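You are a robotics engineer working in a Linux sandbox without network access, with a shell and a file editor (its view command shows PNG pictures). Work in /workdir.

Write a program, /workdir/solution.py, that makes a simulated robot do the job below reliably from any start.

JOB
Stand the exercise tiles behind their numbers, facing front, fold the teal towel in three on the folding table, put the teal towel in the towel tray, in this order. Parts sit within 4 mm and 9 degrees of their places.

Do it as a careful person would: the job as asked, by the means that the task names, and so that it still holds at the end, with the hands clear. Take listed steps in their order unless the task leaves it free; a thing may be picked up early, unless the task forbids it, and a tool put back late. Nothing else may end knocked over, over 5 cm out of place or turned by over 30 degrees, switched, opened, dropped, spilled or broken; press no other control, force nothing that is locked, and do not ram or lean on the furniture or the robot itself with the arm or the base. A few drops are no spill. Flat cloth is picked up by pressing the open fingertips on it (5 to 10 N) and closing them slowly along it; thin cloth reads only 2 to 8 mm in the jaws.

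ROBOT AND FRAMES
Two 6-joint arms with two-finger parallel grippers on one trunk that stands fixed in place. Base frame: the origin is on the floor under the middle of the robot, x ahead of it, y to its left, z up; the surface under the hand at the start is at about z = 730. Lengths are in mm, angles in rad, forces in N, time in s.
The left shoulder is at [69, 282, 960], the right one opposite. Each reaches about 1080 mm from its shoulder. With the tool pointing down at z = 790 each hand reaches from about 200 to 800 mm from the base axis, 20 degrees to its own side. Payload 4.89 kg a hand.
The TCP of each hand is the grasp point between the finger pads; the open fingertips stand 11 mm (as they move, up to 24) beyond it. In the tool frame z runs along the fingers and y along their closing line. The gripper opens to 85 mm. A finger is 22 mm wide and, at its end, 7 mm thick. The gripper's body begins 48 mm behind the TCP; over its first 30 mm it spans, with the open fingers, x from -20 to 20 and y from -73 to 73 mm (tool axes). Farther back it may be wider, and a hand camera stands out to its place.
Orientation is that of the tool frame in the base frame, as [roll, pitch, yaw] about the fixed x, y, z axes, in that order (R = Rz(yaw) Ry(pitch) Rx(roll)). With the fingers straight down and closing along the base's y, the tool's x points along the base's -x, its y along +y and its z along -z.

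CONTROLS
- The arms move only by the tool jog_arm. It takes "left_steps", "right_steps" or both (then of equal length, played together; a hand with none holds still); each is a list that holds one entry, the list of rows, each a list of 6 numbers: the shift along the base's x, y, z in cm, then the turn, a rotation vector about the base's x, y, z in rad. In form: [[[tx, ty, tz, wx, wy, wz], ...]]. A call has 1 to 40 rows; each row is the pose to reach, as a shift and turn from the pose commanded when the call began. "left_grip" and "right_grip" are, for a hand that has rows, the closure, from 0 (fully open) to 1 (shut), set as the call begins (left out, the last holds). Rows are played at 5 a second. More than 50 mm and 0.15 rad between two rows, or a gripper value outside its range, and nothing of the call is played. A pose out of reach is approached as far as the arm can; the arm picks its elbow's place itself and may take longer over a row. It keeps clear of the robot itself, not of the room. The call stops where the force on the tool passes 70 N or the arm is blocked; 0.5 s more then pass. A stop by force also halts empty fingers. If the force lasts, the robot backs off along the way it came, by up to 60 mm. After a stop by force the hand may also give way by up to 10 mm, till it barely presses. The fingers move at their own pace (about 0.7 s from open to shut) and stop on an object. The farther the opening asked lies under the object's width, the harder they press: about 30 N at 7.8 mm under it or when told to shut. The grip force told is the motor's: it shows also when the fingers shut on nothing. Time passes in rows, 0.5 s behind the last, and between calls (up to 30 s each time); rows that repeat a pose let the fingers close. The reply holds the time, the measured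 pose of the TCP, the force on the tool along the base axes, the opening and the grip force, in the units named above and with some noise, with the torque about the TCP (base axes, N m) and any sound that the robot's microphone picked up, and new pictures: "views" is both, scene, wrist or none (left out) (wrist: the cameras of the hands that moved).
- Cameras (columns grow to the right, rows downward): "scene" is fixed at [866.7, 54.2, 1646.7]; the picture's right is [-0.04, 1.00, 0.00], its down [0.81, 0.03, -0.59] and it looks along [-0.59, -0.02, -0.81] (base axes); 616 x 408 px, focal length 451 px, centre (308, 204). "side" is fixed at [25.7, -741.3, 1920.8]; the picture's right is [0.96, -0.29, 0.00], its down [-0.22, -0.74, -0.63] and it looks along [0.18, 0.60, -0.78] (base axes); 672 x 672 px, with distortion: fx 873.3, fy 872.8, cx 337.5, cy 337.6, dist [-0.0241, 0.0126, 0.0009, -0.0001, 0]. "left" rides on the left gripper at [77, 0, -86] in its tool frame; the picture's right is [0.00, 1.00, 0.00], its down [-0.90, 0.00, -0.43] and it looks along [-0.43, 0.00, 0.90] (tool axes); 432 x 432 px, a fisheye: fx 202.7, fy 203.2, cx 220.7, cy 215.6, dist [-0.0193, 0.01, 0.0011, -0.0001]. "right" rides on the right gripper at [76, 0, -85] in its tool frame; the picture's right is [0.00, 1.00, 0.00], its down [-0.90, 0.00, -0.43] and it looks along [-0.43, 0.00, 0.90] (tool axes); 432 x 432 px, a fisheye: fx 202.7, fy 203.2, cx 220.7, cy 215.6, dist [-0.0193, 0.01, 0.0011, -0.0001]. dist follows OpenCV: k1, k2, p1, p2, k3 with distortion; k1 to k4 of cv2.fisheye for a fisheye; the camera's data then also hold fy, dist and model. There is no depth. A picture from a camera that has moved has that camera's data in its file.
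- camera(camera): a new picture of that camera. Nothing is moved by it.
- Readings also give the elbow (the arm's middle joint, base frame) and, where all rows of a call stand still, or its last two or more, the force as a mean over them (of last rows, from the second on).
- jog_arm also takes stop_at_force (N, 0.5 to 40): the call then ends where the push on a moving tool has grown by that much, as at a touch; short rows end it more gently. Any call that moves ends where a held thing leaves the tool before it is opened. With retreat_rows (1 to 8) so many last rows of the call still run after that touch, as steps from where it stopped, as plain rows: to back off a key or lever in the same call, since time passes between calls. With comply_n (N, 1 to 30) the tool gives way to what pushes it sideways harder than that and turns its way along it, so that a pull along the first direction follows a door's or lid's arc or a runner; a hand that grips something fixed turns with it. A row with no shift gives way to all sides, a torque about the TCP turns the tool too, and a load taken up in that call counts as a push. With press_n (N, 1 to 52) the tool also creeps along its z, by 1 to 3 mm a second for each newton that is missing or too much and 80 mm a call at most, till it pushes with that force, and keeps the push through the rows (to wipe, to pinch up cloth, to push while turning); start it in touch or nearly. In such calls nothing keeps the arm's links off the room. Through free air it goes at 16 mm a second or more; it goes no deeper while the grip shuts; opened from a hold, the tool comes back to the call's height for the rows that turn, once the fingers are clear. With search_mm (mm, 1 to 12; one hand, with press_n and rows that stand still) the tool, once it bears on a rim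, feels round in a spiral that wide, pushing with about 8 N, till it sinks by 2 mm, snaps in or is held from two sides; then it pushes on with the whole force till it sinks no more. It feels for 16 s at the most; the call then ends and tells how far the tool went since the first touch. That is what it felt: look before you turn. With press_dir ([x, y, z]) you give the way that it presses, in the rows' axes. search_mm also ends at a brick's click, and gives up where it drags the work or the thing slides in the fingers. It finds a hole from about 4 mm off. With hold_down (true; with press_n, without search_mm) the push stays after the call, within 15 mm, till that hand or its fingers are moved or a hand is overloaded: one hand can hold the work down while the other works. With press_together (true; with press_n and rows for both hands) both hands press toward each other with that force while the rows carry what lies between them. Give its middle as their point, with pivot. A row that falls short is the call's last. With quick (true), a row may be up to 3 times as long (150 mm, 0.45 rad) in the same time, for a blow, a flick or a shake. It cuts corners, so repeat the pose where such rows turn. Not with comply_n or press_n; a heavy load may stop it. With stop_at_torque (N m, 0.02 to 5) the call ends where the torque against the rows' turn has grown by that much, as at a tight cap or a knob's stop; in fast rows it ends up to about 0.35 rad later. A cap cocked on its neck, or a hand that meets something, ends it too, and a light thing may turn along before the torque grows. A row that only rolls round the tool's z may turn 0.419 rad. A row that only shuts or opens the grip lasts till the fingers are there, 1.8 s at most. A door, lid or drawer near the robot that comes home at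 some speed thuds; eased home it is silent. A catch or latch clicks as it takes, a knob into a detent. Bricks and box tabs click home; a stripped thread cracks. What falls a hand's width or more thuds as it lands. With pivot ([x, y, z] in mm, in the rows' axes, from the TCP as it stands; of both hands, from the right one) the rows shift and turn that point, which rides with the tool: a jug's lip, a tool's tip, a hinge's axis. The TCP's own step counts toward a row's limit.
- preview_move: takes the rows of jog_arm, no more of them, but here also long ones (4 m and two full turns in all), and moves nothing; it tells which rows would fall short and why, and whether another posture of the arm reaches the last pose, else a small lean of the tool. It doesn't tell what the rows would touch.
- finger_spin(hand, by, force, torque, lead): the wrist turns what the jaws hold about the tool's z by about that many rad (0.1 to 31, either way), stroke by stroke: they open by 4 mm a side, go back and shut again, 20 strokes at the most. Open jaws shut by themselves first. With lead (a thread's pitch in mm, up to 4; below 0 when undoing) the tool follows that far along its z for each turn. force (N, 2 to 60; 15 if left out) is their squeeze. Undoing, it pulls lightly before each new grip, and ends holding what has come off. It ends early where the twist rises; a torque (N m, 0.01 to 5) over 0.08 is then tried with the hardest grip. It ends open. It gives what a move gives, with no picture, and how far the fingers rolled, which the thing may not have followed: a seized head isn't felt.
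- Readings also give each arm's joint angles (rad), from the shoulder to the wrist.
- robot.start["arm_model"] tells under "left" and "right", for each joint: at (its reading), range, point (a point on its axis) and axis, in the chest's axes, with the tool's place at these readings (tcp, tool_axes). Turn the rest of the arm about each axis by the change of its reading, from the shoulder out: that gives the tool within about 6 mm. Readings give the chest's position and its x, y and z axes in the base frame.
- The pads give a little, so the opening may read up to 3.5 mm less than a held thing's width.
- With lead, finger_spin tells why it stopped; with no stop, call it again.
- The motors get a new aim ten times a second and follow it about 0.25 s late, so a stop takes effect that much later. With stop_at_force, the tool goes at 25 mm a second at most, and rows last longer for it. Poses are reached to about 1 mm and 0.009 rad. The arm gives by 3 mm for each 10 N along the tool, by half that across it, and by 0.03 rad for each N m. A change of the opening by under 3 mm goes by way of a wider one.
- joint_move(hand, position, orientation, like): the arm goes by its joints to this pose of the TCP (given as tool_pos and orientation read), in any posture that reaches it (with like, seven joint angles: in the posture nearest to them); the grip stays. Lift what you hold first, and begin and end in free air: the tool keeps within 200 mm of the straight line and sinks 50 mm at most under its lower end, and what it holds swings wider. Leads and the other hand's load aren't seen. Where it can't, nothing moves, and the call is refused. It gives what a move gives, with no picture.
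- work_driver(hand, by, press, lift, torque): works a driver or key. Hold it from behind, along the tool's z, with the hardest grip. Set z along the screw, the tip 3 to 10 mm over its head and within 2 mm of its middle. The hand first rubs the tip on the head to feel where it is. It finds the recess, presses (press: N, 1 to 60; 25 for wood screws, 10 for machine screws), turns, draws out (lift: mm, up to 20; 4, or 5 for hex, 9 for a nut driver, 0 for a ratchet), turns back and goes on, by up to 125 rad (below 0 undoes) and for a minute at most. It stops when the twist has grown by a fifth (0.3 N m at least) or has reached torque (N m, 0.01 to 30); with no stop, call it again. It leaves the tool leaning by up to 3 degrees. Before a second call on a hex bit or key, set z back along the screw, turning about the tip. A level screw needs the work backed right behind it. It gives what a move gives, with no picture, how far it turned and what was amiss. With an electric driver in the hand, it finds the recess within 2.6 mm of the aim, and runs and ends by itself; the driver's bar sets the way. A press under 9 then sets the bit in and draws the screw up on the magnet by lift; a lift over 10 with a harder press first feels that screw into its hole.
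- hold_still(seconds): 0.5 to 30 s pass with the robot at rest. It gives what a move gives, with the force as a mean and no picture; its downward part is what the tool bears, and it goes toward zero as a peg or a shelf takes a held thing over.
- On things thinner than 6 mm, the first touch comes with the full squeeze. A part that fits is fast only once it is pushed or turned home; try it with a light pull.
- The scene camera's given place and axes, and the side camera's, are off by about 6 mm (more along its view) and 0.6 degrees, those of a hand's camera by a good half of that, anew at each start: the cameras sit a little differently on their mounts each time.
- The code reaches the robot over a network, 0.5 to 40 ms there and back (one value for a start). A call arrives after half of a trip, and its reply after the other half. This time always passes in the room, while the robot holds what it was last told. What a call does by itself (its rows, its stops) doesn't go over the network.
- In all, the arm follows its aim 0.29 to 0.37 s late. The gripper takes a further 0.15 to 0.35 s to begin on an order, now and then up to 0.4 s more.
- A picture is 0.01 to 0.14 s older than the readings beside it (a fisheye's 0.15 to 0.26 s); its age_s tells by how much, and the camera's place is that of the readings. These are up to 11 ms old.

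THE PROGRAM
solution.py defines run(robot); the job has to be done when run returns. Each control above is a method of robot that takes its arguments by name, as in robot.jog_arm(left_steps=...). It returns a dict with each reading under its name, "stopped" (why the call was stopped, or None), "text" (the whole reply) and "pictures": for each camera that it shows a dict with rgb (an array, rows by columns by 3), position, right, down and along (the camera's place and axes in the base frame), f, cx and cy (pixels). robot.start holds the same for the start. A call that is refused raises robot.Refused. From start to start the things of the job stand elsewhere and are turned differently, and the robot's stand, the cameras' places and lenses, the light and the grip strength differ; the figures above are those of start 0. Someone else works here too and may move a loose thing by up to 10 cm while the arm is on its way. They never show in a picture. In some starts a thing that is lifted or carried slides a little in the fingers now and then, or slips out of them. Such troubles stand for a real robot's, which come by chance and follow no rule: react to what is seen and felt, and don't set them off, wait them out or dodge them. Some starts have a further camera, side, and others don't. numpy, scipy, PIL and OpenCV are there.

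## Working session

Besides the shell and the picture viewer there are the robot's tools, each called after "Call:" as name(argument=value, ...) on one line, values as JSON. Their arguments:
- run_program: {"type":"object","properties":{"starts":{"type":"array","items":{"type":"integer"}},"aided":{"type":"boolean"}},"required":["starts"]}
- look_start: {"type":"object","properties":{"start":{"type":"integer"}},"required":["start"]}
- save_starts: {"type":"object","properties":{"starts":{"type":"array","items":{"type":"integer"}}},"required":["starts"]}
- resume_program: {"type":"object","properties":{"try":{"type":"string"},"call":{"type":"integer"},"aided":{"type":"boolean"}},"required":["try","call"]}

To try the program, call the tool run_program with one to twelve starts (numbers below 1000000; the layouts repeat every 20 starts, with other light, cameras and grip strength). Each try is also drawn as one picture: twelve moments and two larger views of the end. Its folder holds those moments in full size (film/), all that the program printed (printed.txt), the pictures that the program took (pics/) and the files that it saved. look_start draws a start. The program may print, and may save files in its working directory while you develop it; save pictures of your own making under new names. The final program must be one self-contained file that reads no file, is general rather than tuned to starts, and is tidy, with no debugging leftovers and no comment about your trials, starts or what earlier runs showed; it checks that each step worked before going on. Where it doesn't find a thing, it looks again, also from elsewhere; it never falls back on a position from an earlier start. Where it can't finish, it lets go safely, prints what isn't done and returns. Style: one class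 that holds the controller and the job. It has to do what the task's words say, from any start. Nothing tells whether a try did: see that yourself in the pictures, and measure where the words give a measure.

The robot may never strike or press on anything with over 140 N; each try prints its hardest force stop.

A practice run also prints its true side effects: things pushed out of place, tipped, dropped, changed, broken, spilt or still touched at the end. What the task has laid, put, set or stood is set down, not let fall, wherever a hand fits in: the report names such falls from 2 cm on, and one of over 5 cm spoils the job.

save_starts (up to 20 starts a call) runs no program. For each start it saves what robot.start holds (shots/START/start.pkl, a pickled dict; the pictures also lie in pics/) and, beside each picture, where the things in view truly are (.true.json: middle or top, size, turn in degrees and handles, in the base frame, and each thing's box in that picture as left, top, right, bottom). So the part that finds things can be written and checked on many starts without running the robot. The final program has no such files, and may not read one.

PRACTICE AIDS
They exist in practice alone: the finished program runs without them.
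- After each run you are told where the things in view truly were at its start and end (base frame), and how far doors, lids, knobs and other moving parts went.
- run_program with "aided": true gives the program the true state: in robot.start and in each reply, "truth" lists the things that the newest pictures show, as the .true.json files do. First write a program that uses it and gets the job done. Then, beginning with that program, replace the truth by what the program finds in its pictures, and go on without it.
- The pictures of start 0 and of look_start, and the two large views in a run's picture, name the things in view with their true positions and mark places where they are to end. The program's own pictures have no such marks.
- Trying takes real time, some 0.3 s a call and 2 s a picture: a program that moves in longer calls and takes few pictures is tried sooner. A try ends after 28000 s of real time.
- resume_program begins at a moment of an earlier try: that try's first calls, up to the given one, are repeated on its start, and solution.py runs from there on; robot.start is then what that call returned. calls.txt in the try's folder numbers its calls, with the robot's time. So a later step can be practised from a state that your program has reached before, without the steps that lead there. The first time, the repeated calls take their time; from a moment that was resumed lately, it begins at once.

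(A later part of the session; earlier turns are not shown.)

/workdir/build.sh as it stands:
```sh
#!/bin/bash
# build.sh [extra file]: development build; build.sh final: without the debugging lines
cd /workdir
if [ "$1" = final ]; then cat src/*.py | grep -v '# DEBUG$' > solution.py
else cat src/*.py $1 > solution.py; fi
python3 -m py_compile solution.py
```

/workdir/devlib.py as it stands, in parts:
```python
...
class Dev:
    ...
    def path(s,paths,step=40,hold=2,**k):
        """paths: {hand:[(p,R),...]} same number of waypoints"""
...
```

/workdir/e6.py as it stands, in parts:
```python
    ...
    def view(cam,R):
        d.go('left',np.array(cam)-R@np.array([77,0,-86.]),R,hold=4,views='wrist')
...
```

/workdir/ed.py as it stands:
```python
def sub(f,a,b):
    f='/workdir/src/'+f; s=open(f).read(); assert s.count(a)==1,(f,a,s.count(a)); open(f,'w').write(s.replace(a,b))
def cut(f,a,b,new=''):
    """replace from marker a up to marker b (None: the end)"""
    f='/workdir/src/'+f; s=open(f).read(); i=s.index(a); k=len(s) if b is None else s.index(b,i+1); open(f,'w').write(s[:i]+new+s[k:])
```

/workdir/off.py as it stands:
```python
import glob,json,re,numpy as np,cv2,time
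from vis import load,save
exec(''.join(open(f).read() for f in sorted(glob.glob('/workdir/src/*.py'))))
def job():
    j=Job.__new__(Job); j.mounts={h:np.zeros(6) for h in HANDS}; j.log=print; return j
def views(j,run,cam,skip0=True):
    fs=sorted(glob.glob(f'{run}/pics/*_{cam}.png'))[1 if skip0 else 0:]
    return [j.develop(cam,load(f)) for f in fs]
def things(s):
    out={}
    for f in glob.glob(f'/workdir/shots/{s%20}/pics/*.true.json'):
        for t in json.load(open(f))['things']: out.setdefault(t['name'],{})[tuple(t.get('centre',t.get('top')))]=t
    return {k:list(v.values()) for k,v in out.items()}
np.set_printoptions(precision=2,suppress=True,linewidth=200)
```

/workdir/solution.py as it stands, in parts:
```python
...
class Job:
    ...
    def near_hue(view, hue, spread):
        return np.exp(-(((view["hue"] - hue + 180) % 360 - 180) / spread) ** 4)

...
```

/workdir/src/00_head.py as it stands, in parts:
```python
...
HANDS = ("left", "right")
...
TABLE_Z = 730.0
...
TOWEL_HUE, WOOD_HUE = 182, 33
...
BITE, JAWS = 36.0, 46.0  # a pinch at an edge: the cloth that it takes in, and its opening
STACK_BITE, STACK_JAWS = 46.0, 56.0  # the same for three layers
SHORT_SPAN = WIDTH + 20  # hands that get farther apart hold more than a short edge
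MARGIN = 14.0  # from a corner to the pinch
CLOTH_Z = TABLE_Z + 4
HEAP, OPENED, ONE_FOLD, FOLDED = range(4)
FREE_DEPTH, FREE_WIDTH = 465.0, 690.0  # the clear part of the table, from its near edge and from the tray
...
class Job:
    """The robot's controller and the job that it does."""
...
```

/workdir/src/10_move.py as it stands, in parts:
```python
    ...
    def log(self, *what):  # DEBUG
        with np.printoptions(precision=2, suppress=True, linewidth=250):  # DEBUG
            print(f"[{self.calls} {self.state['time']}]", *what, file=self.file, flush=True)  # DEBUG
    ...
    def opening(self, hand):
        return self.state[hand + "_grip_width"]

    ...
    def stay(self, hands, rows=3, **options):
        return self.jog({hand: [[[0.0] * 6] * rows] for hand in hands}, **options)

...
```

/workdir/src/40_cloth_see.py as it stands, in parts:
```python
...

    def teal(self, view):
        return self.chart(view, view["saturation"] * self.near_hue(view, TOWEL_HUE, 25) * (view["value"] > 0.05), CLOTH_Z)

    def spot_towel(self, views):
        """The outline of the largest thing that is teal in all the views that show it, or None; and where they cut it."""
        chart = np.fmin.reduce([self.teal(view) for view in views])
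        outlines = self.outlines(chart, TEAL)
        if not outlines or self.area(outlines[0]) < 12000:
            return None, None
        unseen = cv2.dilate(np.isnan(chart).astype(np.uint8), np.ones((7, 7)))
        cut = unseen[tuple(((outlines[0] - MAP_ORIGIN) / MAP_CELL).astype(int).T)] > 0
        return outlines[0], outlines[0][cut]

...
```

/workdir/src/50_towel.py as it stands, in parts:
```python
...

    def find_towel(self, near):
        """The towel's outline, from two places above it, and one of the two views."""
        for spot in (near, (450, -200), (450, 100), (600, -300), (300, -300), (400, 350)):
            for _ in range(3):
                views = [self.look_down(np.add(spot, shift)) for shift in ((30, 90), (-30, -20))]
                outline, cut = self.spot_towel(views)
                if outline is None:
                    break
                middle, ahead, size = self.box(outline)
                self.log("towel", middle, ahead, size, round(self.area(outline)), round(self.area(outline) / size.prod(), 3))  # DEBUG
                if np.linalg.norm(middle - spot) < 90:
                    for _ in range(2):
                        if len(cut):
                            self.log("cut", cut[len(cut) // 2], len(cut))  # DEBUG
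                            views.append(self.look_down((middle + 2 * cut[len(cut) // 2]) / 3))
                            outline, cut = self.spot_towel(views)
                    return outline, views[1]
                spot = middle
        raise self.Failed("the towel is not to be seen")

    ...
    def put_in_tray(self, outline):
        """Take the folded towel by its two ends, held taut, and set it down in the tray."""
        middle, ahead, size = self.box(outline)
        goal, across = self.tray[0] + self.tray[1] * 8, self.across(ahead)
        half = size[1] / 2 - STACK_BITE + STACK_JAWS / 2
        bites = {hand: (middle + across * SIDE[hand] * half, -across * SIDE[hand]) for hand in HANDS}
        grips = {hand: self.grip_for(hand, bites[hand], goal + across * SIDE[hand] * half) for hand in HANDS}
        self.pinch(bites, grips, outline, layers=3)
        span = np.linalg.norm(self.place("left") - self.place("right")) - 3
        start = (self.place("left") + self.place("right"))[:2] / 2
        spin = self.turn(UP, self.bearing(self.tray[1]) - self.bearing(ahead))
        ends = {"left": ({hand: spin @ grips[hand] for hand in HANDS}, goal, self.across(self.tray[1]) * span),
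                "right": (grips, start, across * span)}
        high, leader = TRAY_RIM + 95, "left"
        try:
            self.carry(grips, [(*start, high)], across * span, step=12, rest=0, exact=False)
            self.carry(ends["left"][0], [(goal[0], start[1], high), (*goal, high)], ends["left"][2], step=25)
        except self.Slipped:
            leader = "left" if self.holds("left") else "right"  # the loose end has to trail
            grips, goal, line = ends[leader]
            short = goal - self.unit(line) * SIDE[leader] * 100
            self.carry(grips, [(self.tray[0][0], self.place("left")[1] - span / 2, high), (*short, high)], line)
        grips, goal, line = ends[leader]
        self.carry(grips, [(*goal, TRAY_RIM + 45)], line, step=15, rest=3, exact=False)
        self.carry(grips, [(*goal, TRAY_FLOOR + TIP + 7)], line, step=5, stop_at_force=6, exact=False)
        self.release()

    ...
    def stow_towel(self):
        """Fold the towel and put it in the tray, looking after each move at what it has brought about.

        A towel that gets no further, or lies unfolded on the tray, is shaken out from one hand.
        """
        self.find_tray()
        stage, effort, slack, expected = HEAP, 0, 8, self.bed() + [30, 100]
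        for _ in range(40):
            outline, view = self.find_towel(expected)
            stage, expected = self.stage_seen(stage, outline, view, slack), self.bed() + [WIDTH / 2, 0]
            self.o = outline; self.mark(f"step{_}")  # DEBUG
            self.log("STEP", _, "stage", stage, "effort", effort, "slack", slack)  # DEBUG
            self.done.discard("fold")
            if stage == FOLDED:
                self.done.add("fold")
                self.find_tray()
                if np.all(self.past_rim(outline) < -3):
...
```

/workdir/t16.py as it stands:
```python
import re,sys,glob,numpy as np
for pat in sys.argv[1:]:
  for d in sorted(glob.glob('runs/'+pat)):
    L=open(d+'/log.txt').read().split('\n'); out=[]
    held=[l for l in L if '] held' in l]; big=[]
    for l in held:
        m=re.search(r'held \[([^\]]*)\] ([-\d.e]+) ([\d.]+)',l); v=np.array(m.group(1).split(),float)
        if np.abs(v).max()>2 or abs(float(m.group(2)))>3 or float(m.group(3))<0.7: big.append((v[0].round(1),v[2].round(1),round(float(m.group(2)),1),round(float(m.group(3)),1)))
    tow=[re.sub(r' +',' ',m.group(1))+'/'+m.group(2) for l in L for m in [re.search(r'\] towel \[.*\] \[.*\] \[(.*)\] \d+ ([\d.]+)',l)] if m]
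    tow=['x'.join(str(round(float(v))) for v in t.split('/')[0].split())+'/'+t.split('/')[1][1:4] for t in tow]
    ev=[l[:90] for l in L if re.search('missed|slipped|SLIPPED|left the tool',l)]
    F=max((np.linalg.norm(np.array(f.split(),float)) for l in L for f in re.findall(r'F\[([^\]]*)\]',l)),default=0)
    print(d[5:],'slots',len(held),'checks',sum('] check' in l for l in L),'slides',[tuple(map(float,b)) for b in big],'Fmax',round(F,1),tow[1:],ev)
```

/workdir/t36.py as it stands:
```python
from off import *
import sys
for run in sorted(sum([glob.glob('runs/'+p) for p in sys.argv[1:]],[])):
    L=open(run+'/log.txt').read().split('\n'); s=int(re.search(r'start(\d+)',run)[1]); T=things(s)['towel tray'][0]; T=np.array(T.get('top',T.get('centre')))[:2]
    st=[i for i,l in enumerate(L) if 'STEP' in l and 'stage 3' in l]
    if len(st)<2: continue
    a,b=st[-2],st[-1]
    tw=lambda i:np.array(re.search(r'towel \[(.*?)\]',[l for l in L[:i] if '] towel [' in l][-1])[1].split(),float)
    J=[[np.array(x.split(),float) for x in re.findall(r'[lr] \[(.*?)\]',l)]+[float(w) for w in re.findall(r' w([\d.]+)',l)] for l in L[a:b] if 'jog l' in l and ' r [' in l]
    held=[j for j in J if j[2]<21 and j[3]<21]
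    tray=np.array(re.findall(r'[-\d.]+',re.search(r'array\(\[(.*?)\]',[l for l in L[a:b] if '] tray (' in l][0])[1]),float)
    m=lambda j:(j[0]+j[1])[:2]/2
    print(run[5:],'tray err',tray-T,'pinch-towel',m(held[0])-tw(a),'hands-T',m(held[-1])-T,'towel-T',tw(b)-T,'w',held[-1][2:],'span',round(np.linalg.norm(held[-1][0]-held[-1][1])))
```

View /workdir/pics/m.png

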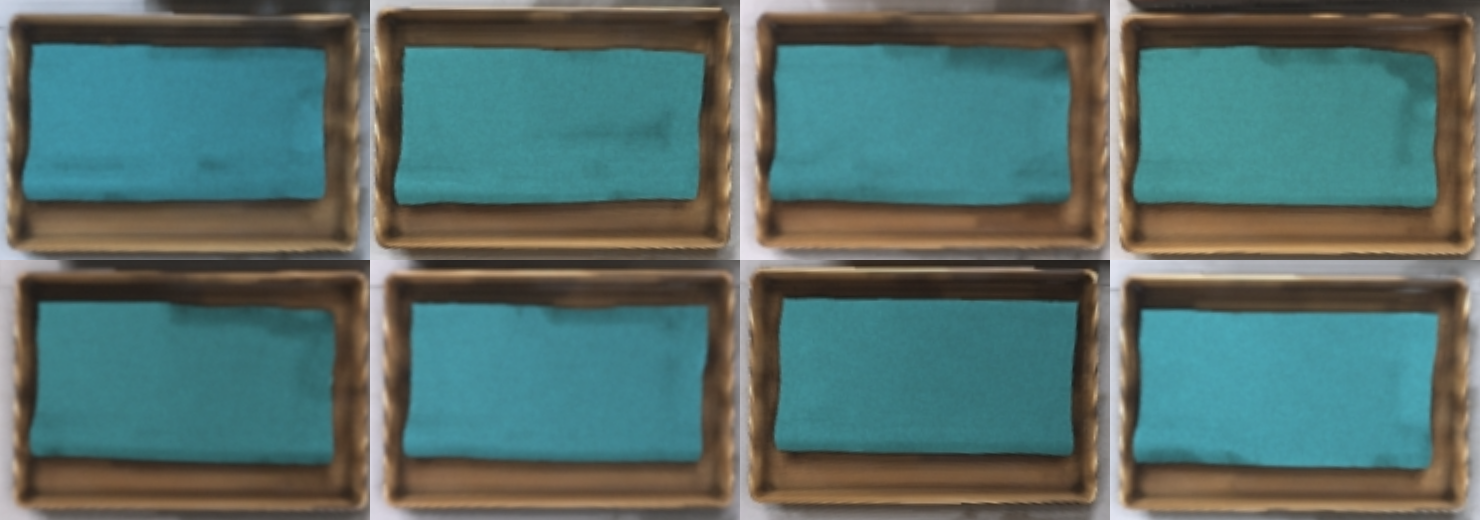

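```bash
cd /workdir; cat > /tmp/ed7.py <<'EOF'
import sys; sys.path.insert(0,'/workdir')
from ed import *
sub('00_head.py','CLOTH_Z = TABLE_Z + 4\n','CLOTH_Z, STACK_Z = TABLE_Z + 4, TABLE_Z + 12  # the top of one layer, and of three\n')
sub('00_head.py','STACK_BITE, STACK_JAWS = 46.0, 56.0','STACK_BITE, STACK_JAWS = 45.0, 56.0')
sub('40_cloth_see.py','''    def teal(self, view):
        return self.chart(view, view["saturation"] * self.near_hue(view, TOWEL_HUE, 25) * (view["value"] > 0.05), CLOTH_Z)
''','''    def teal(self, view, z=CLOTH_Z):
        return self.chart(view, view["saturation"] * self.near_hue(view, TOWEL_HUE, 25) * (view["value"] > 0.05), z)
''')
sub('40_cloth_see.py','''    def spot_towel(self, views):
        """The outline of the largest thing that is teal in all the views that show it, or None; and where they cut it."""
        chart = np.fmin.reduce([self.teal(view) for view in views])''','''    def spot_towel(self, views, z):
        """The outline of the largest thing that is teal in all views that show it, or None; and where they cut it."""
        chart = np.fmin.reduce([self.teal(view, z) for view in views])''')
s=open('/workdir/src/50_towel.py').read().replace('self.spot_towel(views)','self.spot_towel(views, z)'); open('/workdir/src/50_towel.py','w').write(s)
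sub('50_towel.py','''    def find_towel(self, near):
        """The towel's outline, from two''','''    def find_towel(self, near, z):
        """The towel's outline at height z, from two''')
sub('50_towel.py','self.find_towel(expected)','self.find_towel(expected, STACK_Z if stage == FOLDED else CLOTH_Z)')
sub('50_towel.py','self.tray[0] + self.tray[1] * 8,','self.tray[0] + self.tray[1] * 4,')
EOF
python3 /tmp/ed7.py; ./build.sh final; awk 'length>120{print FILENAME":"FNR": "length}' solution.py; python3 -m pyflakes solution.py 2>&1 | head; wc -l solution.py; ./build.sh empty.py
```

```text
solution.py:547: 121
solution.py:797: 121
solution.py:924: 121
python3.13: No module named pyflakes
1237 solution.py
```

Call:
run_program(starts=[702,724,757,769,780,811])

```text
start 702: the program ran to its end; ended at 452 s after 247 calls; force stops 0; side effects: none; picture: runs/041_start702/film.png
truly, at the start (base frame, mm): exercise stand middle [592.0, 14.0, 743.0], turned -93.0 degrees; exercise tile middle [684.0, 15.0, 777.0], turned -90.0 degrees; exercise tile middle [684.0, -91.0, 777.0], turned -90.0 degrees; exercise tile middle [684.0, 227.0, 777.0], turned -90.0 degrees; exercise tile middle [684.0, -38.0, 777.0], turned -90.0 degrees; exercise tile middle [684.0, 174.0, 777.0], turned -90.0 degrees; exercise tile middle [684.0, 68.0, 777.0], turned -90.0 degrees; exercise tile middle [684.0, 121.0, 777.0], turned -90.0 degrees; teal towel middle [401.0, -301.0, 750.0], its own corners [[399.0, -327.0, 733.0], [468.0, -402.0, 737.0], [486.0, -181.0, 743.0], [222.0, -241.0, 733.0]], 33% lying open; folding table top [635.0, -445.0, 730.0], turned -90.0 degrees; towel tray top [395.0, 75.0, 735.0], turned -90.0 degrees; tile holder middle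 [680.0, 68.0, 743.0], turned -90.0 degrees; thumb nut middle [633.0, 355.0, 737.0], turned -90.0 degrees; thumb nut middle [579.0, 355.0, 737.0], turned -90.0 degrees; thumb nut middle [687.0, 355.0, 737.0], turned -90.0 degrees; thumb nut middle [525.0, 355.0, 737.0], turned -90.0 degrees
truly, at the end (base frame, mm): exercise stand middle [592.0, 13.0, 743.0], turned -93.0 degrees; exercise tile middle [606.0, 172.0, 777.0], turned -93.0 degrees; exercise tile middle [602.0, 118.0, 777.0], turned -93.0 degrees; exercise tile middle [599.0, 65.0, 777.0], turned -94.0 degrees; exercise tile middle [596.0, 12.0, 777.0], turned -93.0 degrees; exercise tile middle [593.0, -41.0, 777.0], turned -93.0 degrees; exercise tile middle [589.0, -94.0, 777.0], turned -94.0 degrees; exercise tile middle [587.0, -147.0, 777.0], turned -94.0 degrees; teal towel middle [397.0, 78.0, 745.0], its own corners [[337.0, -60.0, 761.0], [347.0, 221.0, 744.0], [477.0, 224.0, 754.0], [475.0, -68.0, 745.0]], 34% lying open; folding table top [635.0, -445.0, 730.0], turned -90.0 degrees; towel tray top [395.0, 75.0, 735.0], turned -90.0 degrees; side rail middle [650.0, 555.0, 747.0], turned -90.0 degrees; keeper strip middle [650.0, 510.0, 746.0], turned -90.0 degrees; side rail middle [650.0, 605.0, 747.0], turned -90.0 degrees; thumb nut middle [525.0, 355.0, 737.0], turned -90.0 degrees; keeper strip middle [650.0, 462.0, 746.0], turned -90.0 degrees
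The job is done.

start 724: the program ran to its end; ended at 453 s after 245 calls; force stops 0; side effects: none; picture: runs/041_start724/film.png
truly, at the start (base frame, mm): exercise stand middle [510.0, 55.0, 743.0], turned -88.0 degrees; exercise tile middle [613.0, 21.0, 777.0], turned -91.0 degrees; exercise tile middle [611.0, -85.0, 777.0], turned -91.0 degrees; exercise tile middle [618.0, 233.0, 777.0], turned -91.0 degrees; exercise tile middle [612.0, -32.0, 777.0], turned -91.0 degrees; exercise tile middle [617.0, 180.0, 777.0], turned -91.0 degrees; exercise tile middle [615.0, 74.0, 777.0], turned -91.0 degrees; exercise tile middle [616.0, 127.0, 777.0], turned -91.0 degrees; teal towel middle [351.0, -301.0, 750.0], its own corners [[349.0, -327.0, 733.0], [418.0, -402.0, 737.0], [436.0, -181.0, 743.0], [172.0, -241.0, 733.0]], 33% lying open; folding table top [585.0, -445.0, 730.0], turned -90.0 degrees; towel tray top [345.0, 75.0, 735.0], turned -90.0 degrees; tile holder middle [611.0, 74.0, 743.0], turned -91.0 degrees; thumb nut middle [637.0, 355.0, 737.0], turned -90.0 degrees; press cap middle [688.0, 355.0, 738.0], turned -90.0 degrees; thumb nut middle [583.0, 355.0, 737.0], turned -90.0 degrees; press cap middle [736.0, 355.0, 738.0], turned -90.0 degrees
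truly, at the end (base frame, mm): exercise stand middle [510.0, 54.0, 743.0], turned -88.0 degrees; exercise tile middle [509.0, 213.0, 777.0], turned -88.0 degrees; exercise tile middle [510.0, 160.0, 777.0], turned -88.0 degrees; exercise tile middle [512.0, 106.0, 777.0], turned -88.0 degrees; exercise tile middle [513.0, 53.0, 777.0], turned -88.0 degrees; exercise tile middle [516.0, 1.0, 777.0], turned -88.0 degrees; exercise tile middle [517.0, -53.0, 777.0], turned -88.0 degrees; exercise tile middle [519.0, -106.0, 777.0], turned -88.0 degrees; teal towel middle [347.0, 77.0, 745.0], its own corners [[280.0, -65.0, 746.0], [284.0, 223.0, 746.0], [426.0, 219.0, 747.0], [423.0, -72.0, 747.0]], 35% lying open; folding table top [585.0, -445.0, 730.0], turned -90.0 degrees; towel tray top [345.0, 75.0, 735.0], turned -90.0 degrees; side rail middle [600.0, 555.0, 747.0], turned -90.0 degrees; keeper strip middle [600.0, 510.0, 746.0], turned -90.0 degrees; side rail middle [600.0, 605.0, 747.0], turned -90.0 degrees; keeper strip middle [600.0, 462.0, 746.0], turned -90.0 degrees; strip rest middle [600.0, 462.0, 736.0], turned -90.0 degrees
The job is done.

start 757: the program ran to its end; ended at 458 s after 246 calls; force stops 0; side effects: none; picture: runs/041_start757/film.png
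truly, at the start (base frame, mm): exercise stand middle [574.0, 25.0, 743.0], turned -89.0 degrees; exercise tile middle [656.0, -19.0, 777.0], turned -91.0 degrees; exercise tile middle [654.0, -125.0, 777.0], turned -91.0 degrees; exercise tile middle [659.0, 193.0, 777.0], turned -91.0 degrees; exercise tile middle [655.0, -72.0, 777.0], turned -91.0 degrees; exercise tile middle [658.0, 140.0, 777.0], turned -91.0 degrees; exercise tile middle [657.0, 34.0, 777.0], turned -91.0 degrees; exercise tile middle [657.0, 87.0, 777.0], turned -91.0 degrees; teal towel middle [401.0, -301.0, 750.0], its own corners [[399.0, -327.0, 733.0], [468.0, -402.0, 737.0], [486.0, -181.0, 743.0], [222.0, -241.0, 733.0]], 33% lying open; folding table top [635.0, -445.0, 730.0], turned -90.0 degrees; towel tray top [395.0, 75.0, 735.0], turned -90.0 degrees; tile holder middle [653.0, 34.0, 743.0], turned -91.0 degrees; wash basket middle [847.0, -349.0, 772.0], turned -94.0 degrees; purple shorts middle [832.0, -477.0, 768.0], its own corners (two of the hem, then the upper outer ends) [[787.0, -464.0, 736.0], [788.0, -594.0, 736.0], [893.0, -599.0, 741.0], [927.0, -453.0, 737.0]], the middle of its top edge [848.0, -554.0, 736.0], 18% lying open; towel tray middle [395.0, 75.0, 745.0], turned -90.0 degrees; thumb nut middle [633.0, 355.0, 737.0], turned -90.0 degrees
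truly, at the end (base frame, mm): exercise stand middle [574.0, 24.0, 743.0], turned -89.0 degrees; exercise tile middle [575.0, 182.0, 777.0], turned -89.0 degrees; exercise tile middle [576.0, 129.0, 777.0], turned -88.0 degrees; exercise tile middle [577.0, 77.0, 777.0], turned -89.0 degrees; exercise tile middle [579.0, 23.0, 777.0], turned -89.0 degrees; exercise tile middle [580.0, -30.0, 777.0], turned -89.0 degrees; exercise tile middle [581.0, -83.0, 777.0], turned -89.0 degrees; exercise tile middle [582.0, -136.0, 777.0], turned -88.0 degrees; teal towel middle [396.0, 82.0, 745.0], its own corners [[339.0, -56.0, 760.0], [332.0, 229.0, 745.0], [477.0, 227.0, 750.0], [477.0, -63.0, 744.0]], 35% lying open; folding table top [635.0, -445.0, 730.0], turned -90.0 degrees; towel tray top [395.0, 75.0, 735.0], turned -90.0 degrees; side rail middle [650.0, 555.0, 747.0], turned -90.0 degrees; keeper strip middle [650.0, 510.0, 746.0], turned -90.0 degrees; thumb nut middle [525.0, 355.0, 737.0], turned -90.0 degrees; side rail middle [650.0, 605.0, 747.0], turned -90.0 degrees; keeper strip middle [650.0, 462.0, 746.0], turned -90.0 degrees
The job is done.

start 769: the program ran to its end; ended at 583 s after 293 calls; force stops 0; side effects: none; picture: runs/041_start769/film.png
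truly, at the start (base frame, mm): exercise stand middle [512.0, 173.0, 743.0], turned -89.0 degrees; exercise tile middle [606.0, 220.0, 777.0], turned -94.0 degrees; exercise tile middle [598.0, 114.0, 777.0], turned -94.0 degrees; exercise tile middle [622.0, 432.0, 777.0], turned -94.0 degrees; exercise tile middle [602.0, 167.0, 777.0], turned -94.0 degrees; exercise tile middle [618.0, 379.0, 777.0], turned -94.0 degrees; exercise tile middle [610.0, 273.0, 777.0], turned -94.0 degrees; exercise tile middle [614.0, 326.0, 777.0], turned -94.0 degrees; teal towel middle [351.0, -101.0, 750.0], its own corners [[349.0, -127.0, 733.0], [418.0, -203.0, 737.0], [436.0, 19.0, 743.0], [172.0, -41.0, 733.0]], 33% lying open; folding table top [585.0, -245.0, 730.0], turned -90.0 degrees; towel tray top [345.0, 275.0, 735.0], turned -90.0 degrees; thumb nut middle [529.0, 555.0, 737.0], turned -90.0 degrees; tile holder middle [606.0, 273.0, 743.0], turned -94.0 degrees; thumb nut middle [475.0, 555.0, 737.0], turned -90.0 degrees; thumb nut middle [583.0, 555.0, 737.0], turned -90.0 degrees; thumb nut middle [637.0, 555.0, 737.0], turned -90.0 degrees
truly, at the end (base frame, mm): exercise stand middle [512.0, 173.0, 743.0], turned -89.0 degrees; exercise tile middle [514.0, 332.0, 777.0], turned -89.0 degrees; exercise tile middle [515.0, 278.0, 777.0], turned -88.0 degrees; exercise tile middle [516.0, 226.0, 777.0], turned -89.0 degrees; exercise tile middle [516.0, 172.0, 777.0], turned -89.0 degrees; exercise tile middle [518.0, 119.0, 777.0], turned -89.0 degrees; exercise tile middle [517.0, 66.0, 777.0], turned -89.0 degrees; exercise tile middle [518.0, 13.0, 777.0], turned -89.0 degrees; teal towel middle [348.0, 276.0, 744.0], its own corners [[283.0, 131.0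, 747.0], [284.0, 420.0, 745.0], [425.0, 419.0, 756.0], [420.0, 129.0, 748.0]], 34% lying open; folding table top [585.0, -245.0, 730.0], turned -90.0 degrees; towel tray top [345.0, 275.0, 735.0], turned -90.0 degrees; thumb nut middle [475.0, 555.0, 737.0], turned -90.0 degrees; thumb nut middle [529.0, 555.0, 737.0], turned -90.0 degrees; thumb nut middle [583.0, 555.0, 737.0], turned -90.0 degrees; keeper strip middle [600.0, 614.0, 746.0], turned -90.0 degrees; stopwatch middle [601.0, -630.0, 739.0], turned -82.0 degrees
The job is done.

start 780: the program ran to its end; ended at 446 s after 241 calls; force stops 0; side effects: none; picture: runs/041_start780/film.png
truly, at the start (base frame, mm): exercise stand middle [517.0, 91.0, 743.0], turned -92.0 degrees; exercise tile middle [605.0, 93.0, 777.0], turned -92.0 degrees; exercise tile middle [601.0, -13.0, 777.0], turned -92.0 degrees; exercise tile middle [612.0, 305.0, 777.0], turned -92.0 degrees; exercise tile middle [603.0, 40.0, 777.0], turned -92.0 degrees; exercise tile middle [610.0, 252.0, 777.0], turned -92.0 degrees; exercise tile middle [607.0, 146.0, 777.0], turned -92.0 degrees; exercise tile middle [609.0, 199.0, 777.0], turned -92.0 degrees; teal towel middle [351.0, -201.0, 750.0], its own corners [[349.0, -227.0, 733.0], [418.0, -303.0, 737.0], [436.0, -81.0, 743.0], [172.0, -141.0, 733.0]], 33% lying open; folding table top [585.0, -345.0, 730.0], turned -90.0 degrees; towel tray top [345.0, 175.0, 735.0], turned -90.0 degrees; purple shorts middle [786.0, -418.0, 768.0], its own corners (two of the hem, then the upper outer ends) [[742.0, -403.0, 736.0], [738.0, -534.0, 736.0], [842.0, -543.0, 741.0], [883.0, -398.0, 737.0]], the middle of its top edge [799.0, -496.0, 736.0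], 18% lying open; wash basket middle [806.0, -290.0, 772.0], turned -96.0 degrees; tile holder middle [603.0, 146.0, 743.0], turned -92.0 degrees; thumb nut middle [637.0, 455.0, 737.0], turned -90.0 degrees; thumb nut middle [583.0, 455.0, 737.0], turned -90.0 degrees
truly, at the end (base frame, mm): exercise stand middle [517.0, 91.0, 743.0], turned -92.0 degrees; exercise tile middle [527.0, 249.0, 777.0], turned -93.0 degrees; exercise tile middle [525.0, 196.0, 777.0], turned -92.0 degrees; exercise tile middle [523.0, 144.0, 777.0], turned -93.0 degrees; exercise tile middle [521.0, 91.0, 777.0], turned -92.0 degrees; exercise tile middle [518.0, 38.0, 777.0], turned -92.0 degrees; exercise tile middle [516.0, -15.0, 777.0], turned -92.0 degrees; exercise tile middle [514.0, -68.0, 777.0], turned -93.0 degrees; teal towel middle [346.0, 177.0, 744.0], its own corners [[278.0, 34.0, 749.0], [283.0, 324.0, 747.0], [424.0, 322.0, 750.0], [423.0, 30.0, 746.0]], 34% lying open; folding table top [585.0, -345.0, 730.0], turned -90.0 degrees; towel tray top [345.0, 175.0, 735.0], turned -90.0 degrees; thumb nut middle [475.0, 455.0, 737.0], turned -90.0 degrees; thumb nut middle [529.0, 455.0, 737.0], turned -90.0 degrees; keeper strip middle [600.0, 562.0, 746.0], turned -90.0 degrees; keeper strip middle [600.0, 514.0, 746.0], turned -90.0 degrees; keeper strip middle [600.0, 610.0, 746.0], turned -90.0 degrees
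The job is done.

start 811: the program ran to its end; ended at 504 s after 268 calls; force stops 0; side effects: none; picture: runs/041_start811/film.png
truly, at the start (base frame, mm): exercise stand middle [539.0, -2.0, 743.0], turned -98.0 degrees; exercise tile middle [651.0, 33.0, 777.0], turned -94.0 degrees; exercise tile middle [643.0, -73.0, 777.0], turned -94.0 degrees; exercise tile middle [666.0, 244.0, 777.0], turned -94.0 degrees; exercise tile middle [647.0, -20.0, 777.0], turned -94.0 degrees; exercise tile middle [662.0, 191.0, 777.0], turned -94.0 degrees; exercise tile middle [655.0, 85.0, 777.0], turned -94.0 degrees; exercise tile middle [658.0, 138.0, 777.0], turned -94.0 degrees; teal towel middle [351.0, -251.0, 750.0], its own corners [[349.0, -277.0, 733.0], [418.0, -352.0, 737.0], [436.0, -131.0, 743.0], [172.0, -191.0, 733.0]], 33% lying open; folding table top [585.0, -395.0, 730.0], turned -90.0 degrees; towel tray top [345.0, 125.0, 735.0], turned -90.0 degrees; tile holder middle [651.0, 86.0, 743.0], turned -94.0 degrees; towel tray middle [345.0, 125.0, 745.0], turned -90.0 degrees; purple shorts middle [827.0, -379.0, 768.0], its own corners (two of the hem, then the upper outer ends) [[782.0, -367.0, 736.0], [788.0, -498.0, 736.0], [892.0, -499.0, 741.0], [921.0, -351.0, 737.0]], the middle of its top edge [845.0, -455.0, 736.0], 18% lying open; wash basket middle [836.0, -250.0, 772.0], turned -91.0 degrees; thumb nut middle [529.0, 405.0, 737.0], turned -90.0 degrees
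truly, at the end (base frame, mm): exercise stand middle [539.0, -2.0, 743.0], turned -98.0 degrees; exercise tile middle [565.0, 154.0, 777.0], turned -98.0 degrees; exercise tile middle [558.0, 102.0, 777.0], turned -98.0 degrees; exercise tile middle [550.0, 49.0, 777.0], turned -98.0 degrees; exercise tile middle [542.0, -3.0, 777.0], turned -98.0 degrees; exercise tile middle [535.0, -56.0, 777.0], turned -98.0 degrees; exercise tile middle [527.0, -108.0, 777.0], turned -98.0 degrees; exercise tile middle [520.0, -160.0, 777.0], turned -99.0 degrees; teal towel middle [347.0, 134.0, 744.0], its own corners [[423.0, -12.0, 742.0], [425.0, 279.0, 752.0], [282.0, 278.0, 746.0], [285.0, -9.0, 746.0]], 34% lying open; folding table top [585.0, -395.0, 730.0], turned -90.0 degrees; towel tray top [345.0, 125.0, 735.0], turned -90.0 degrees; keeper strip middle [600.0, 560.0, 746.0], turned -90.0 degrees; keeper strip middle [600.0, 512.0, 746.0], turned -90.0 degrees; thumb nut middle [475.0, 405.0, 737.0], turned -90.0 degrees; side rail middle [600.0, 605.0, 747.0], turned -90.0 degrees; keeper strip middle [600.0, 464.0, 746.0], turned -90.0 degrees
The job is done.
```

```bash
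cd /workdir; cp -r src keep/src_041; python3 t16.py '041*' | cut -c1-300; python3 t36.py '041*' | cut -c1-170; for s in 769 811; do echo $s; grep -E "STEP|\] span|flap|corners|fetch" runs/041_start$s/log.txt | cut -c1-170; done
```

```text
041_start702 slots 7 checks 7 slides [(1.5, 6.8, -0.5, 1.0)] Fmax 12.8 ['295x320/.88', '312x303/.96', '158x308/.94', '156x299/.95'] []
041_start724 slots 7 checks 7 slides [] Fmax 12.1 ['294x308/.94', '308x300/.97', '156x304/.96', '153x301/.96'] []
041_start757 slots 7 checks 7 slides [] Fmax 13.6 ['297x317/.90', '311x306/.96', '156x309/.94', '156x302/.94'] []
041_start769 slots 7 checks 7 slides [] Fmax 13.9 ['290x318/.89', '326x308/.94', '327x309/.93', '310x298/.98', '156x301/.93', '154x298/.95'] []
041_start780 slots 7 checks 7 slides [(1.0, 5.5, -1.5, 1.0), (0.5, 2.3, 0.1, 1.0)] Fmax 15.3 ['293x310/.94', '310x300/.97', '157x305/.95', '156x298/.96'] []
041_start811 slots 7 checks 7 slides [] Fmax 12.1 ['275x232/.67', '293x333/.84', '326x308/.94', '311x307/.94', '158x309/.93', '154x302/.96'] []
041_start702 tray err [1. 1.] pinch-towel [0.05 1.75] hands-T [4.9  0.65] towel-T [4.48 3.45] w [9.9, 10.9] span 226
041_start724 tray err [1. 1.] pinch-towel [ 1.2  -0.25] hands-T [6.4  1.45] towel-T [ 4.36 -0.06] w [12.3, 10.9] span 220
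041_start757 tray err [1. 1.] pinch-towel [0.97 0.19] hands-T [5.95 1.2 ] towel-T [5. 6.] w [11.1, 13.1] span 228
041_start769 tray err [ 1. -1.] pinch-towel [-0.75 -0.68] hands-T [5.95 0.25] towel-T [6. 0.] w [11.3, 11.7] span 223
041_start780 tray err [1. 1.] pinch-towel [ 2.02 -1.04] hands-T [5.75 1.8 ] towel-T [4.44 1.38] w [10.6, 10.5] span 218
041_start811 tray err [ 1. -1.] pinch-towel [0.01 0.34] hands-T [5.05 0.15] towel-T [4. 6.] w [10.2, 12.1] span 230
769
[164 262.2] STEP 0 stage 0 effort 0 slack 8
[164 262.2] corners ([169.0, -45.0], 0.6) ([405.0, -204.0], 6.2) ([455.0, -170.0], 2.8) ([437.0, 20.0], 2.1) ([240.0, 22.0], 5.8) [5.4, 6.5, 10.9]
[176 294.5] span 224.5
[185 319.9] STEP 1 stage 1 effort 2 slack 8.0
[185 319.9] corners ([354.0, -375.0], 0.2) ([493.0, -406.0], 8.4) ([643.0, -407.0], 0.7) ([640.0, -104.0], 0.9) ([383.0, -82.0], 0.5) [3.4, 11.0, 11.5]
[197 348.4] span 273.2
[206 373.4] STEP 2 stage 1 effort 3 slack 9.5
[206 373.4] corners ([316.0, -365.0], 0.2) ([641.0, -378.0], 0.5) ([637.0, -78.0], 0.5) ([329.0, -70.0], 1.0) [3.7, 9.2, 10.3]
[218 402.0] span 275.3
[227 427.1] STEP 3 stage 1 effort 4 slack 11.0
[227 427.1] corners ([314.0, -360.0], 0.4) ([640.0, -376.0], 0.3) ([639.0, -74.0], 0.8) ([330.0, -66.0], 0.7) [4.3, 9.8, 10.7]
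[239 456.6] span 277.9
[248 481.4] flap 148.0 [310. 298.] 0.29335913
[248 481.4] STEP 4 stage 2 effort 5 slack 12.5
[248 481.4] corners ([334.0, -384.0], 0.3) ([643.0, -384.0], 0.5) ([645.0, -86.0], 0.5) ([337.0, -85.0], 0.3) [1.8, 7.8, 7.9]
[264 522.1] STEP 5 stage 3 effort 6 slack 12.5
[285 570.8] STEP 6 stage 3 effort 7 slack 12.5
811
[160 246.8] STEP 0 stage 0 effort 0 slack 8
[160 246.8] corners ([458.0, -319.0], 2.2) ([440.0, -133.0], 1.9) ([174.0, -192.0], 1.3) [6.4, 7.2, 13.0]
[172 279.4] span 231.50000000000006
[181 304.4] STEP 1 stage 1 effort 2 slack 8.0
[181 304.4] corners ([491.0, -586.0], 2.2) ([652.0, -580.0], 1.1) ([649.0, -271.0], 1.3) ([402.0, -238.0], 0.2) ([363.0, -528.0], 0.1) [3.4, 13.0, 13.4]
[193 330.3] span 272.59999999999997
[202 354.8] STEP 2 stage 1 effort 3 slack 9.5
[202 354.8] corners ([316.0, -535.0], 0.4) ([639.0, -554.0], 0.6) ([642.0, -253.0], 0.4) ([336.0, -239.0], 0.6) [4.0, 9.5, 10.4]
[214 382.3] span 266.59999999999997
[223 407.0] flap 148.0 [311.41 307.26] 0.40033484
[223 407.0] STEP 3 stage 2 effort 4 slack 11.0
[223 407.0] corners ([343.0, -557.0], 0.3) ([649.0, -566.0], 1.3) ([651.0, -262.0], 0.4) ([340.0, -262.0], 0.0) [2.1, 8.7, 9.2]
[239 444.2] STEP 4 stage 3 effort 5 slack 11.0
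[260 490.6] STEP 5 stage 3 effort 6 slack 11.0
```

```bash
cd /workdir; python3 t23.py 4 041_start769:1,2,3,4 2>&1 | tail -2; sed -n '/^\[206 373.4\] hang/,/^\[222 /p' runs/041_start769/log.txt | cut -c1-215 | grep -v -E "preview|look|still"; sed -n '/^\[227 427.1\] hang/,/^\[241 /p' runs/041_start769/log.txt | cut -c1-215| grep -v -E "preview|look|still" | sed -n '1p;7,14p'
```

```text
[206 373.4] hang [ 270.   -100.44 1198.  ] {'left': (array([339.7, -85.7]), array([ 0.99, -0.14])), 'right': (array([ 329.  , -350.73]), array([1., 0.]))} 2.3107543819775334 261.24491193168996
[209 377.4]   jog l [343.9 -88.4 941.6] F[-0.7  0.8 -0.7] w46.2 g0.0 r [ 331.3 -351.4  941.8] F[0.2 0.5 0.1] w45.6 g0.0 
[210 379.3]   jog l [335.9 -84.1 824.5] F[ 0.08 -0.42 -0.33] w46.2 g0.0 r [ 328.4 -350.9  825. ] F[ 0.62 -0.02 -0.28] w45.6 g0.0 
[212 383.2]   jog l [340.9 -86.6 766.8] F[-0.23  0.06 -0.36] w46.2 g0.1 r [ 327.6 -351.7  763.7] F[-0.01  0.01 -0.13] w45.6 g0.0 
[213 385.9]   jog l [341.1 -86.8 754.2] F[0.26 0.51 3.52] w47.2 g0.6 r [ 328.  -351.8  754.9] F[ 0.01 -0.63  4.08] w46.5 g1.2 
[214 387.7]   jog l [342.2 -87.9 756.7] F[ 2.74 -0.31  8.06] w24.0 g1.9 r [ 328.7 -351.6  757.2] F[2.51 0.33 8.83] w23.7 g1.9 
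[215 393.8]   jog l [341.8 -87.9 757. ] F[1.53 0.2  7.17] w7.3 g5.2 r [ 327.9 -351.2  758.8] F[-0.22  2.39  6.33] w3.3 g21.0 
[216 395.5]   jog l [341.  -87.  842.9] F[ 0.1 -0.8 -0.2] w6.4 g3.7 r [ 328. -351.  845.] F[-0.2 -0.7 -0.3] w3.2 g21.1 
[217 399.6]   jog l [ 270.7 -100.  1197. ] F[-0.34  0.07 -0.04] w5.8 g3.3 r [ 266.5 -362.3 1198.2] F[-0.35  0.05 -0.03] w3.2 g20.6 
[218 402.0]   jog r [ 270.4 -380.5 1199.3] F[ 0.5  2.5 -1.1] w3.2 g20.7 stopped in row 9 (right hand): the force on the tool changed by as much as was asked; the commanded pose now lies on the row's line, as far alo
[218 402.0] span 275.3
[219 410.7]   jog l [573.5 -99.2 833.7] F[-0.3 -0.9 -0.1] w5.8 g3.5 r [ 571.4 -375.4  835.2] F[ 0.   0.5 -0.5] w3.2 g20.8 
[220 412.8]   jog l [536.9 -99.9 770.7] F[-0.2  -1.27 -0.1 ] w5.8 g3.1 r [ 538.1 -378.2  770.8] F[-0.05  1.58  0.1 ] w3.2 g20.5 
[221 414.9]   jog l [536.9 -99.9 770.7] F[-0.08 -0.11  0.  ] w34.2 g0.1 r [ 538.2 -378.1  770.8] F[-0.08  0.28  0.04] w33.9 g0.0 
[222 416.9]   jog l [537.7 -98.6 897. ] F[-0.9  0.1  0.5] w34.2 g0.1 r [ 537.5 -377.7  900.5] F[0.5 0.5 0.1] w33.9 g0.0 
[227 427.1] hang [ 270.   -100.44 1198.  ] {'left': (array([342.26, -80.92]), array([ 1.  , -0.07])), 'right': (array([ 326.96, -345.92]), array([ 1.  , -0.01]))} 3.303526907579175 261.44521609092317
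[236 448.3]   jog l [343.4 -79.3 757. ] F[ 2.02 -0.12  7.23] w6.9 g5.1 r [ 329.5 -348.   758.1] F[1.49 0.87 6.95] w5.9 g13.2 
[237 450.0]   jog l [341.7 -79.1 844.3] F[ 0.4 -0.1 -0.4] w6.0 g3.8 r [ 326.8 -347.3  846.6] F[0.  0.3 0.7] w4.5 g21.0 
[238 454.1]   jog l [ 271.9 -101.4 1198.5] F[-0.16  0.09  0.28] w6.0 g3.8 r [ 270.3 -362.2 1195.5] F[-0.55  0.25 -0.04] w4.5 g20.5 
[239 456.6]   jog r [ 272.2 -384.8 1197.9] F[-0.2  2.5 -0.2] w4.5 g20.6 stopped in row 10 (right hand): the force on the tool changed by as much as was asked; the commanded pose now lies on the row's line, as far al
[239 456.6] span 277.9
[240 465.3]   jog l [ 574.7 -100.5  833.8] F[ 0.5 -0.1  1.1] w6.0 g3.6 r [ 573.9 -377.2  834.8] F[ 0.4 -0.2  0.1] w4.5 g21.0 
[241 467.4]   jog l [537.5 -99.6 770.3] F[-0.47 -1.76  0.03] w6.0 g3.5 r [ 537.8 -380.5  769.6] F[-0.08  1.43  0.07] w4.5 g21.0 
```

View /workdir/pics/m.png

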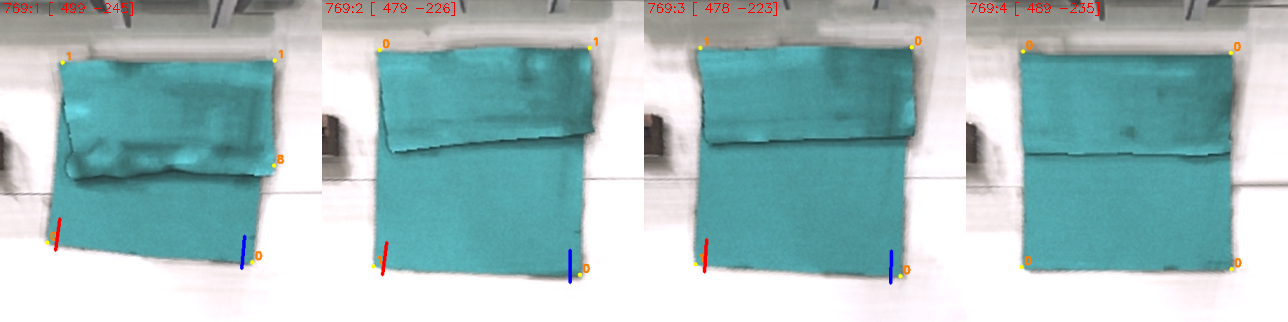

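```bash
cd /workdir; python3 - <<'EOF'
import glob,re,numpy as np
out=[]
for f in sorted(glob.glob('runs/0[34]*/log.txt')+glob.glob('runs/02[56]*/log.txt')):
    prev=None
    for l in open(f):
        if 'jog l' in l and ' r [' in l:
            w=[float(x) for x in re.findall(r' w([\d.]+)',l)]; g=[float(x) for x in re.findall(r' g(-?[\d.]+)',l)]
            held=max(w)<21 and min(w)>1
            if held and prev==1: out.append((f[5:17],w,g)); 
            prev=(prev or 0)+1 if held and max(w)<14 else 0
G=np.array([o[2] for o in out]);W=np.array([o[1] for o in out])
print(len(out),np.percentile(G,[0,5,10,25,50,75,100],axis=0).T)
for o in out:
    if min(o[2])<9: print(*o,end='; ')
EOF
```

```text
291 [[ 2.1   4.35  6.   21.5  28.9  34.95 44.3 ]
 [ 0.1   4.45  5.6  20.75 28.7  34.1  44.4 ]]
025_start20/ [4.4, 5.4] [28.3, 5.1]; 025_start22/ [4.6, 5.7] [26.7, 5.1]; 025_start22/ [6.2, 6.0] [4.8, 4.2]; 025_start27/ [5.5, 4.4] [2.9, 31.3]; 025_start31/ [3.9, 5.2] [32.5, 4.4]; 026_start24/ [6.1, 4.3] [4.5, 26.4]; 026_start24/ [6.1, 4.3] [4.1, 26.8]; 026_start25/ [4.6, 6.0] [29.8, 5.8]; 026_start29/ [5.6, 4.7] [5.2, 27.8]; 026_start29/ [5.9, 4.5] [4.6, 27.7]; 026_start32/ [5.9, 4.3] [3.9, 22.5]; 026_start32/ [4.5, 6.7] [23.3, 2.9]; 026_start32/ [6.3, 4.7] [4.8, 22.8]; 026_start35/ [6.7, 4.0] [7.7, 44.1]; 026_start35/ [3.9, 5.1] [43.9, 8.8]; 026_start36/ [7.1, 4.3] [4.7, 22.9]; 026_start36/ [4.5, 6.2] [23.0, 4.5]; 026_start36/ [4.8, 6.0] [14.5, 5.0]; 034_start102 [5.8, 4.6] [5.8, 37.4]; 034_start102 [3.9, 5.7] [38.2, 4.1]; 034_start275 [4.6, 6.5] [19.7, 4.5]; 034_start275 [4.6, 6.1] [20.2, 4.9]; 035_start1/l [6.0, 4.4] [3.8, 28.7]; 035_start1/l [4.8, 6.9] [19.6, 7.2]; 035_start1/l [5.7, 7.6] [2.7, 26.9]; 035_start1/l [5.4, 6.4] [29.2, 8.2]; 035_start1/l [2.7, 6.1] [28.8, 5.6];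 035_start1/l [5.0, 6.9] [28.5, 6.7]; 035_start1/l [5.7, 6.6] [5.2, 6.5]; 035_start1/l [3.8, 6.6] [7.3, 25.3]; 035_start1/l [4.0, 5.5] [28.5, 6.3]; 035_start1/l [5.7, 7.7] [6.5, 27.0]; 035_start13/ [6.6, 2.5] [2.1, 20.1]; 035_start13/ [8.4, 6.2] [14.9, 5.3]; 035_start13/ [2.8, 6.3] [19.5, 3.0]; 035_start13/ [6.3, 3.2] [3.4, 20.0]; 035_start18/ [6.5, 5.6] [4.6, 5.4]; 035_start18/ [6.1, 3.8] [6.0, 26.4]; 035_start18/ [7.4, 6.5] [21.2, 4.2]; 035_start18/ [5.9, 7.3] [4.2, 16.5]; 035_start18/ [5.3, 3.8] [5.1, 5.3]; 035_start3/l [5.0, 5.8] [16.2, 6.4]; 035_start3/l [4.5, 6.0] [24.8, 4.2]; 035_start3/l [5.9, 4.5] [4.2, 24.9]; 035_start3/l [6.1, 4.5] [4.8, 25.1]; 035_start4/l [4.3, 4.0] [30.1, 8.2]; 035_start4/l [5.7, 2.7] [4.9, 29.9]; 035_start4/l [4.3, 6.5] [29.8, 3.8]; 035_start5/l [5.6, 4.0] [5.4, 39.7]; 035_start6/l [4.0, 3.2] [43.1, 8.3]; 035_start9/l [5.6, 5.2] [7.3, 8.0]; 036_start18/ [11.4, 8.4] [6.5, 0.1]; 039_start510 [4.4, 6.1] [29.3, 3.0]; 039_start510 [4.4, 6.1] [28.7, 5.3]; 039_start620 [4.0, 5.2] [37.6, 5.8]; 039_start620 [3.9, 5.1] [38.0, 6.7]; 039_start646 [4.2, 5.1] [34.7, 8.0]; 040_start0/l [6.7, 5.8] [14.3, 4.5]; 040_start0/l [4.5, 4.4] [5.9, 30.0]; 040_start1/l [6.4, 4.4] [3.7, 28.7]; 040_start1/l [4.0, 2.9] [28.9, 8.6]; 040_start1/l [4.5, 5.5] [28.9, 5.1]; 040_start10/ [6.7, 6.3] [25.6, 5.6]; 040_start10/ [5.3, 5.7] [6.0, 5.8]; 040_start10/ [4.3, 5.9] [30.8, 3.7]; 040_start12/ [3.5, 7.0] [6.4, 26.9]; 040_start12/ [3.9, 7.0] [32.1, 4.4]; 040_start2/l [4.1, 5.7] [43.6, 8.6]; 041_start702 [6.1, 5.9] [4.2, 6.1]; 041_start757 [4.4, 5.9] [27.7, 4.8]; 041_start769 [6.2, 6.2] [14.9, 4.4]; 041_start769 [4.4, 6.3] [21.0, 2.1]; 041_start769 [6.4, 3.2] [3.7, 21.1]; 041_start769 [6.0, 4.5] [3.8, 21.0]; 041_start769 [6.5, 3.0] [2.5, 20.7]; 041_start780 [4.5, 5.5] [18.9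, 6.6]; 041_start811 [5.7, 6.4] [14.6, 2.7]; 041_start811 [6.1, 4.5] [3.4, 23.7]; 
```

```bash
cd /workdir; grep -E " (393\.8|395\.5|399\.6)" runs/041_start769/calls.txt | cut -c1-160; cat > x9.py <<'EOF'
def run(robot):
    j = Job(robot)
    for k in range(3):
        j.stay(HANDS, 4, opening=0)
        print([(j.opening(h), j.state[h + "_grasp_force"]) for h in HANDS], j.state["time"])
EOF
./build.sh x9.py
```

```text
215 393.8 s jog_arm
216 395.5 s jog_arm
217 399.6 s jog_arm
```

Call:
resume_program(try="041_start769", call=215)

```text
start 769: the program ran to its end; ended at 398 s after 3 calls; force stops 0; side effects: gym towel is still touched; picture: runs/042_start769/film.png
truly, at the start (base frame, mm): exercise stand middle [512.0, 173.0, 743.0], turned -89.0 degrees; exercise tile middle [606.0, 220.0, 777.0], turned -94.0 degrees; exercise tile middle [598.0, 114.0, 777.0], turned -94.0 degrees; exercise tile middle [622.0, 432.0, 777.0], turned -94.0 degrees; exercise tile middle [602.0, 167.0, 777.0], turned -94.0 degrees; exercise tile middle [618.0, 379.0, 777.0], turned -94.0 degrees; exercise tile middle [610.0, 273.0, 777.0], turned -94.0 degrees; exercise tile middle [614.0, 326.0, 777.0], turned -94.0 degrees; teal towel middle [351.0, -101.0, 750.0], its own corners [[349.0, -127.0, 733.0], [418.0, -203.0, 737.0], [436.0, 19.0, 743.0], [172.0, -41.0, 733.0]], 33% lying open; folding table top [585.0, -245.0, 730.0], turned -90.0 degrees; towel tray top [345.0, 275.0, 735.0], turned -90.0 degrees; thumb nut middle [529.0, 555.0, 737.0], turned -90.0 degrees; tile holder middle [606.0, 273.0, 743.0], turned -94.0 degrees; thumb nut middle [475.0, 555.0, 737.0], turned -90.0 degrees; thumb nut middle [583.0, 555.0, 737.0],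 turned -90.0 degrees; thumb nut middle [637.0, 555.0, 737.0], turned -90.0 degrees
truly, at the end (base frame, mm): exercise stand middle [512.0, 173.0, 743.0], turned -89.0 degrees; exercise tile middle [514.0, 332.0, 777.0], turned -89.0 degrees; exercise tile middle [515.0, 278.0, 777.0], turned -88.0 degrees; exercise tile middle [516.0, 226.0, 777.0], turned -89.0 degrees; exercise tile middle [516.0, 172.0, 777.0], turned -89.0 degrees; exercise tile middle [518.0, 119.0, 777.0], turned -89.0 degrees; exercise tile middle [517.0, 66.0, 777.0], turned -89.0 degrees; exercise tile middle [518.0, 13.0, 777.0], turned -89.0 degrees; teal towel middle [490.0, -224.0, 735.0], its own corners [[505.0, -381.0, 747.0], [476.0, -96.0, 739.0], [342.0, -70.0, 733.0], [328.0, -361.0, 748.0]], 68% lying open; folding table top [585.0, -245.0, 730.0], turned -90.0 degrees; towel tray top [345.0, 275.0, 735.0], turned -90.0 degrees; towel tray middle [345.0, 275.0, 745.0], turned -90.0 degrees; stopwatch middle [601.0, -630.0, 739.0], turned -82.0 degrees; folded grey shorts middle [363.0, -763.0, 738.0], turned -91.0 degrees; folded grey shorts middle [371.0, -760.0, 754.0], turned -89.0 degrees; tile holder middle [606.0, 273.0, 743.0], turned -94.0 degrees
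[(7.3, 6.2), (3.9, 20.3)] 395.3
[(7.3, 5.4), (3.9, 20.8)] 396.8
[(7.3, 5.4), (3.9, 21.2)] 398.3
```

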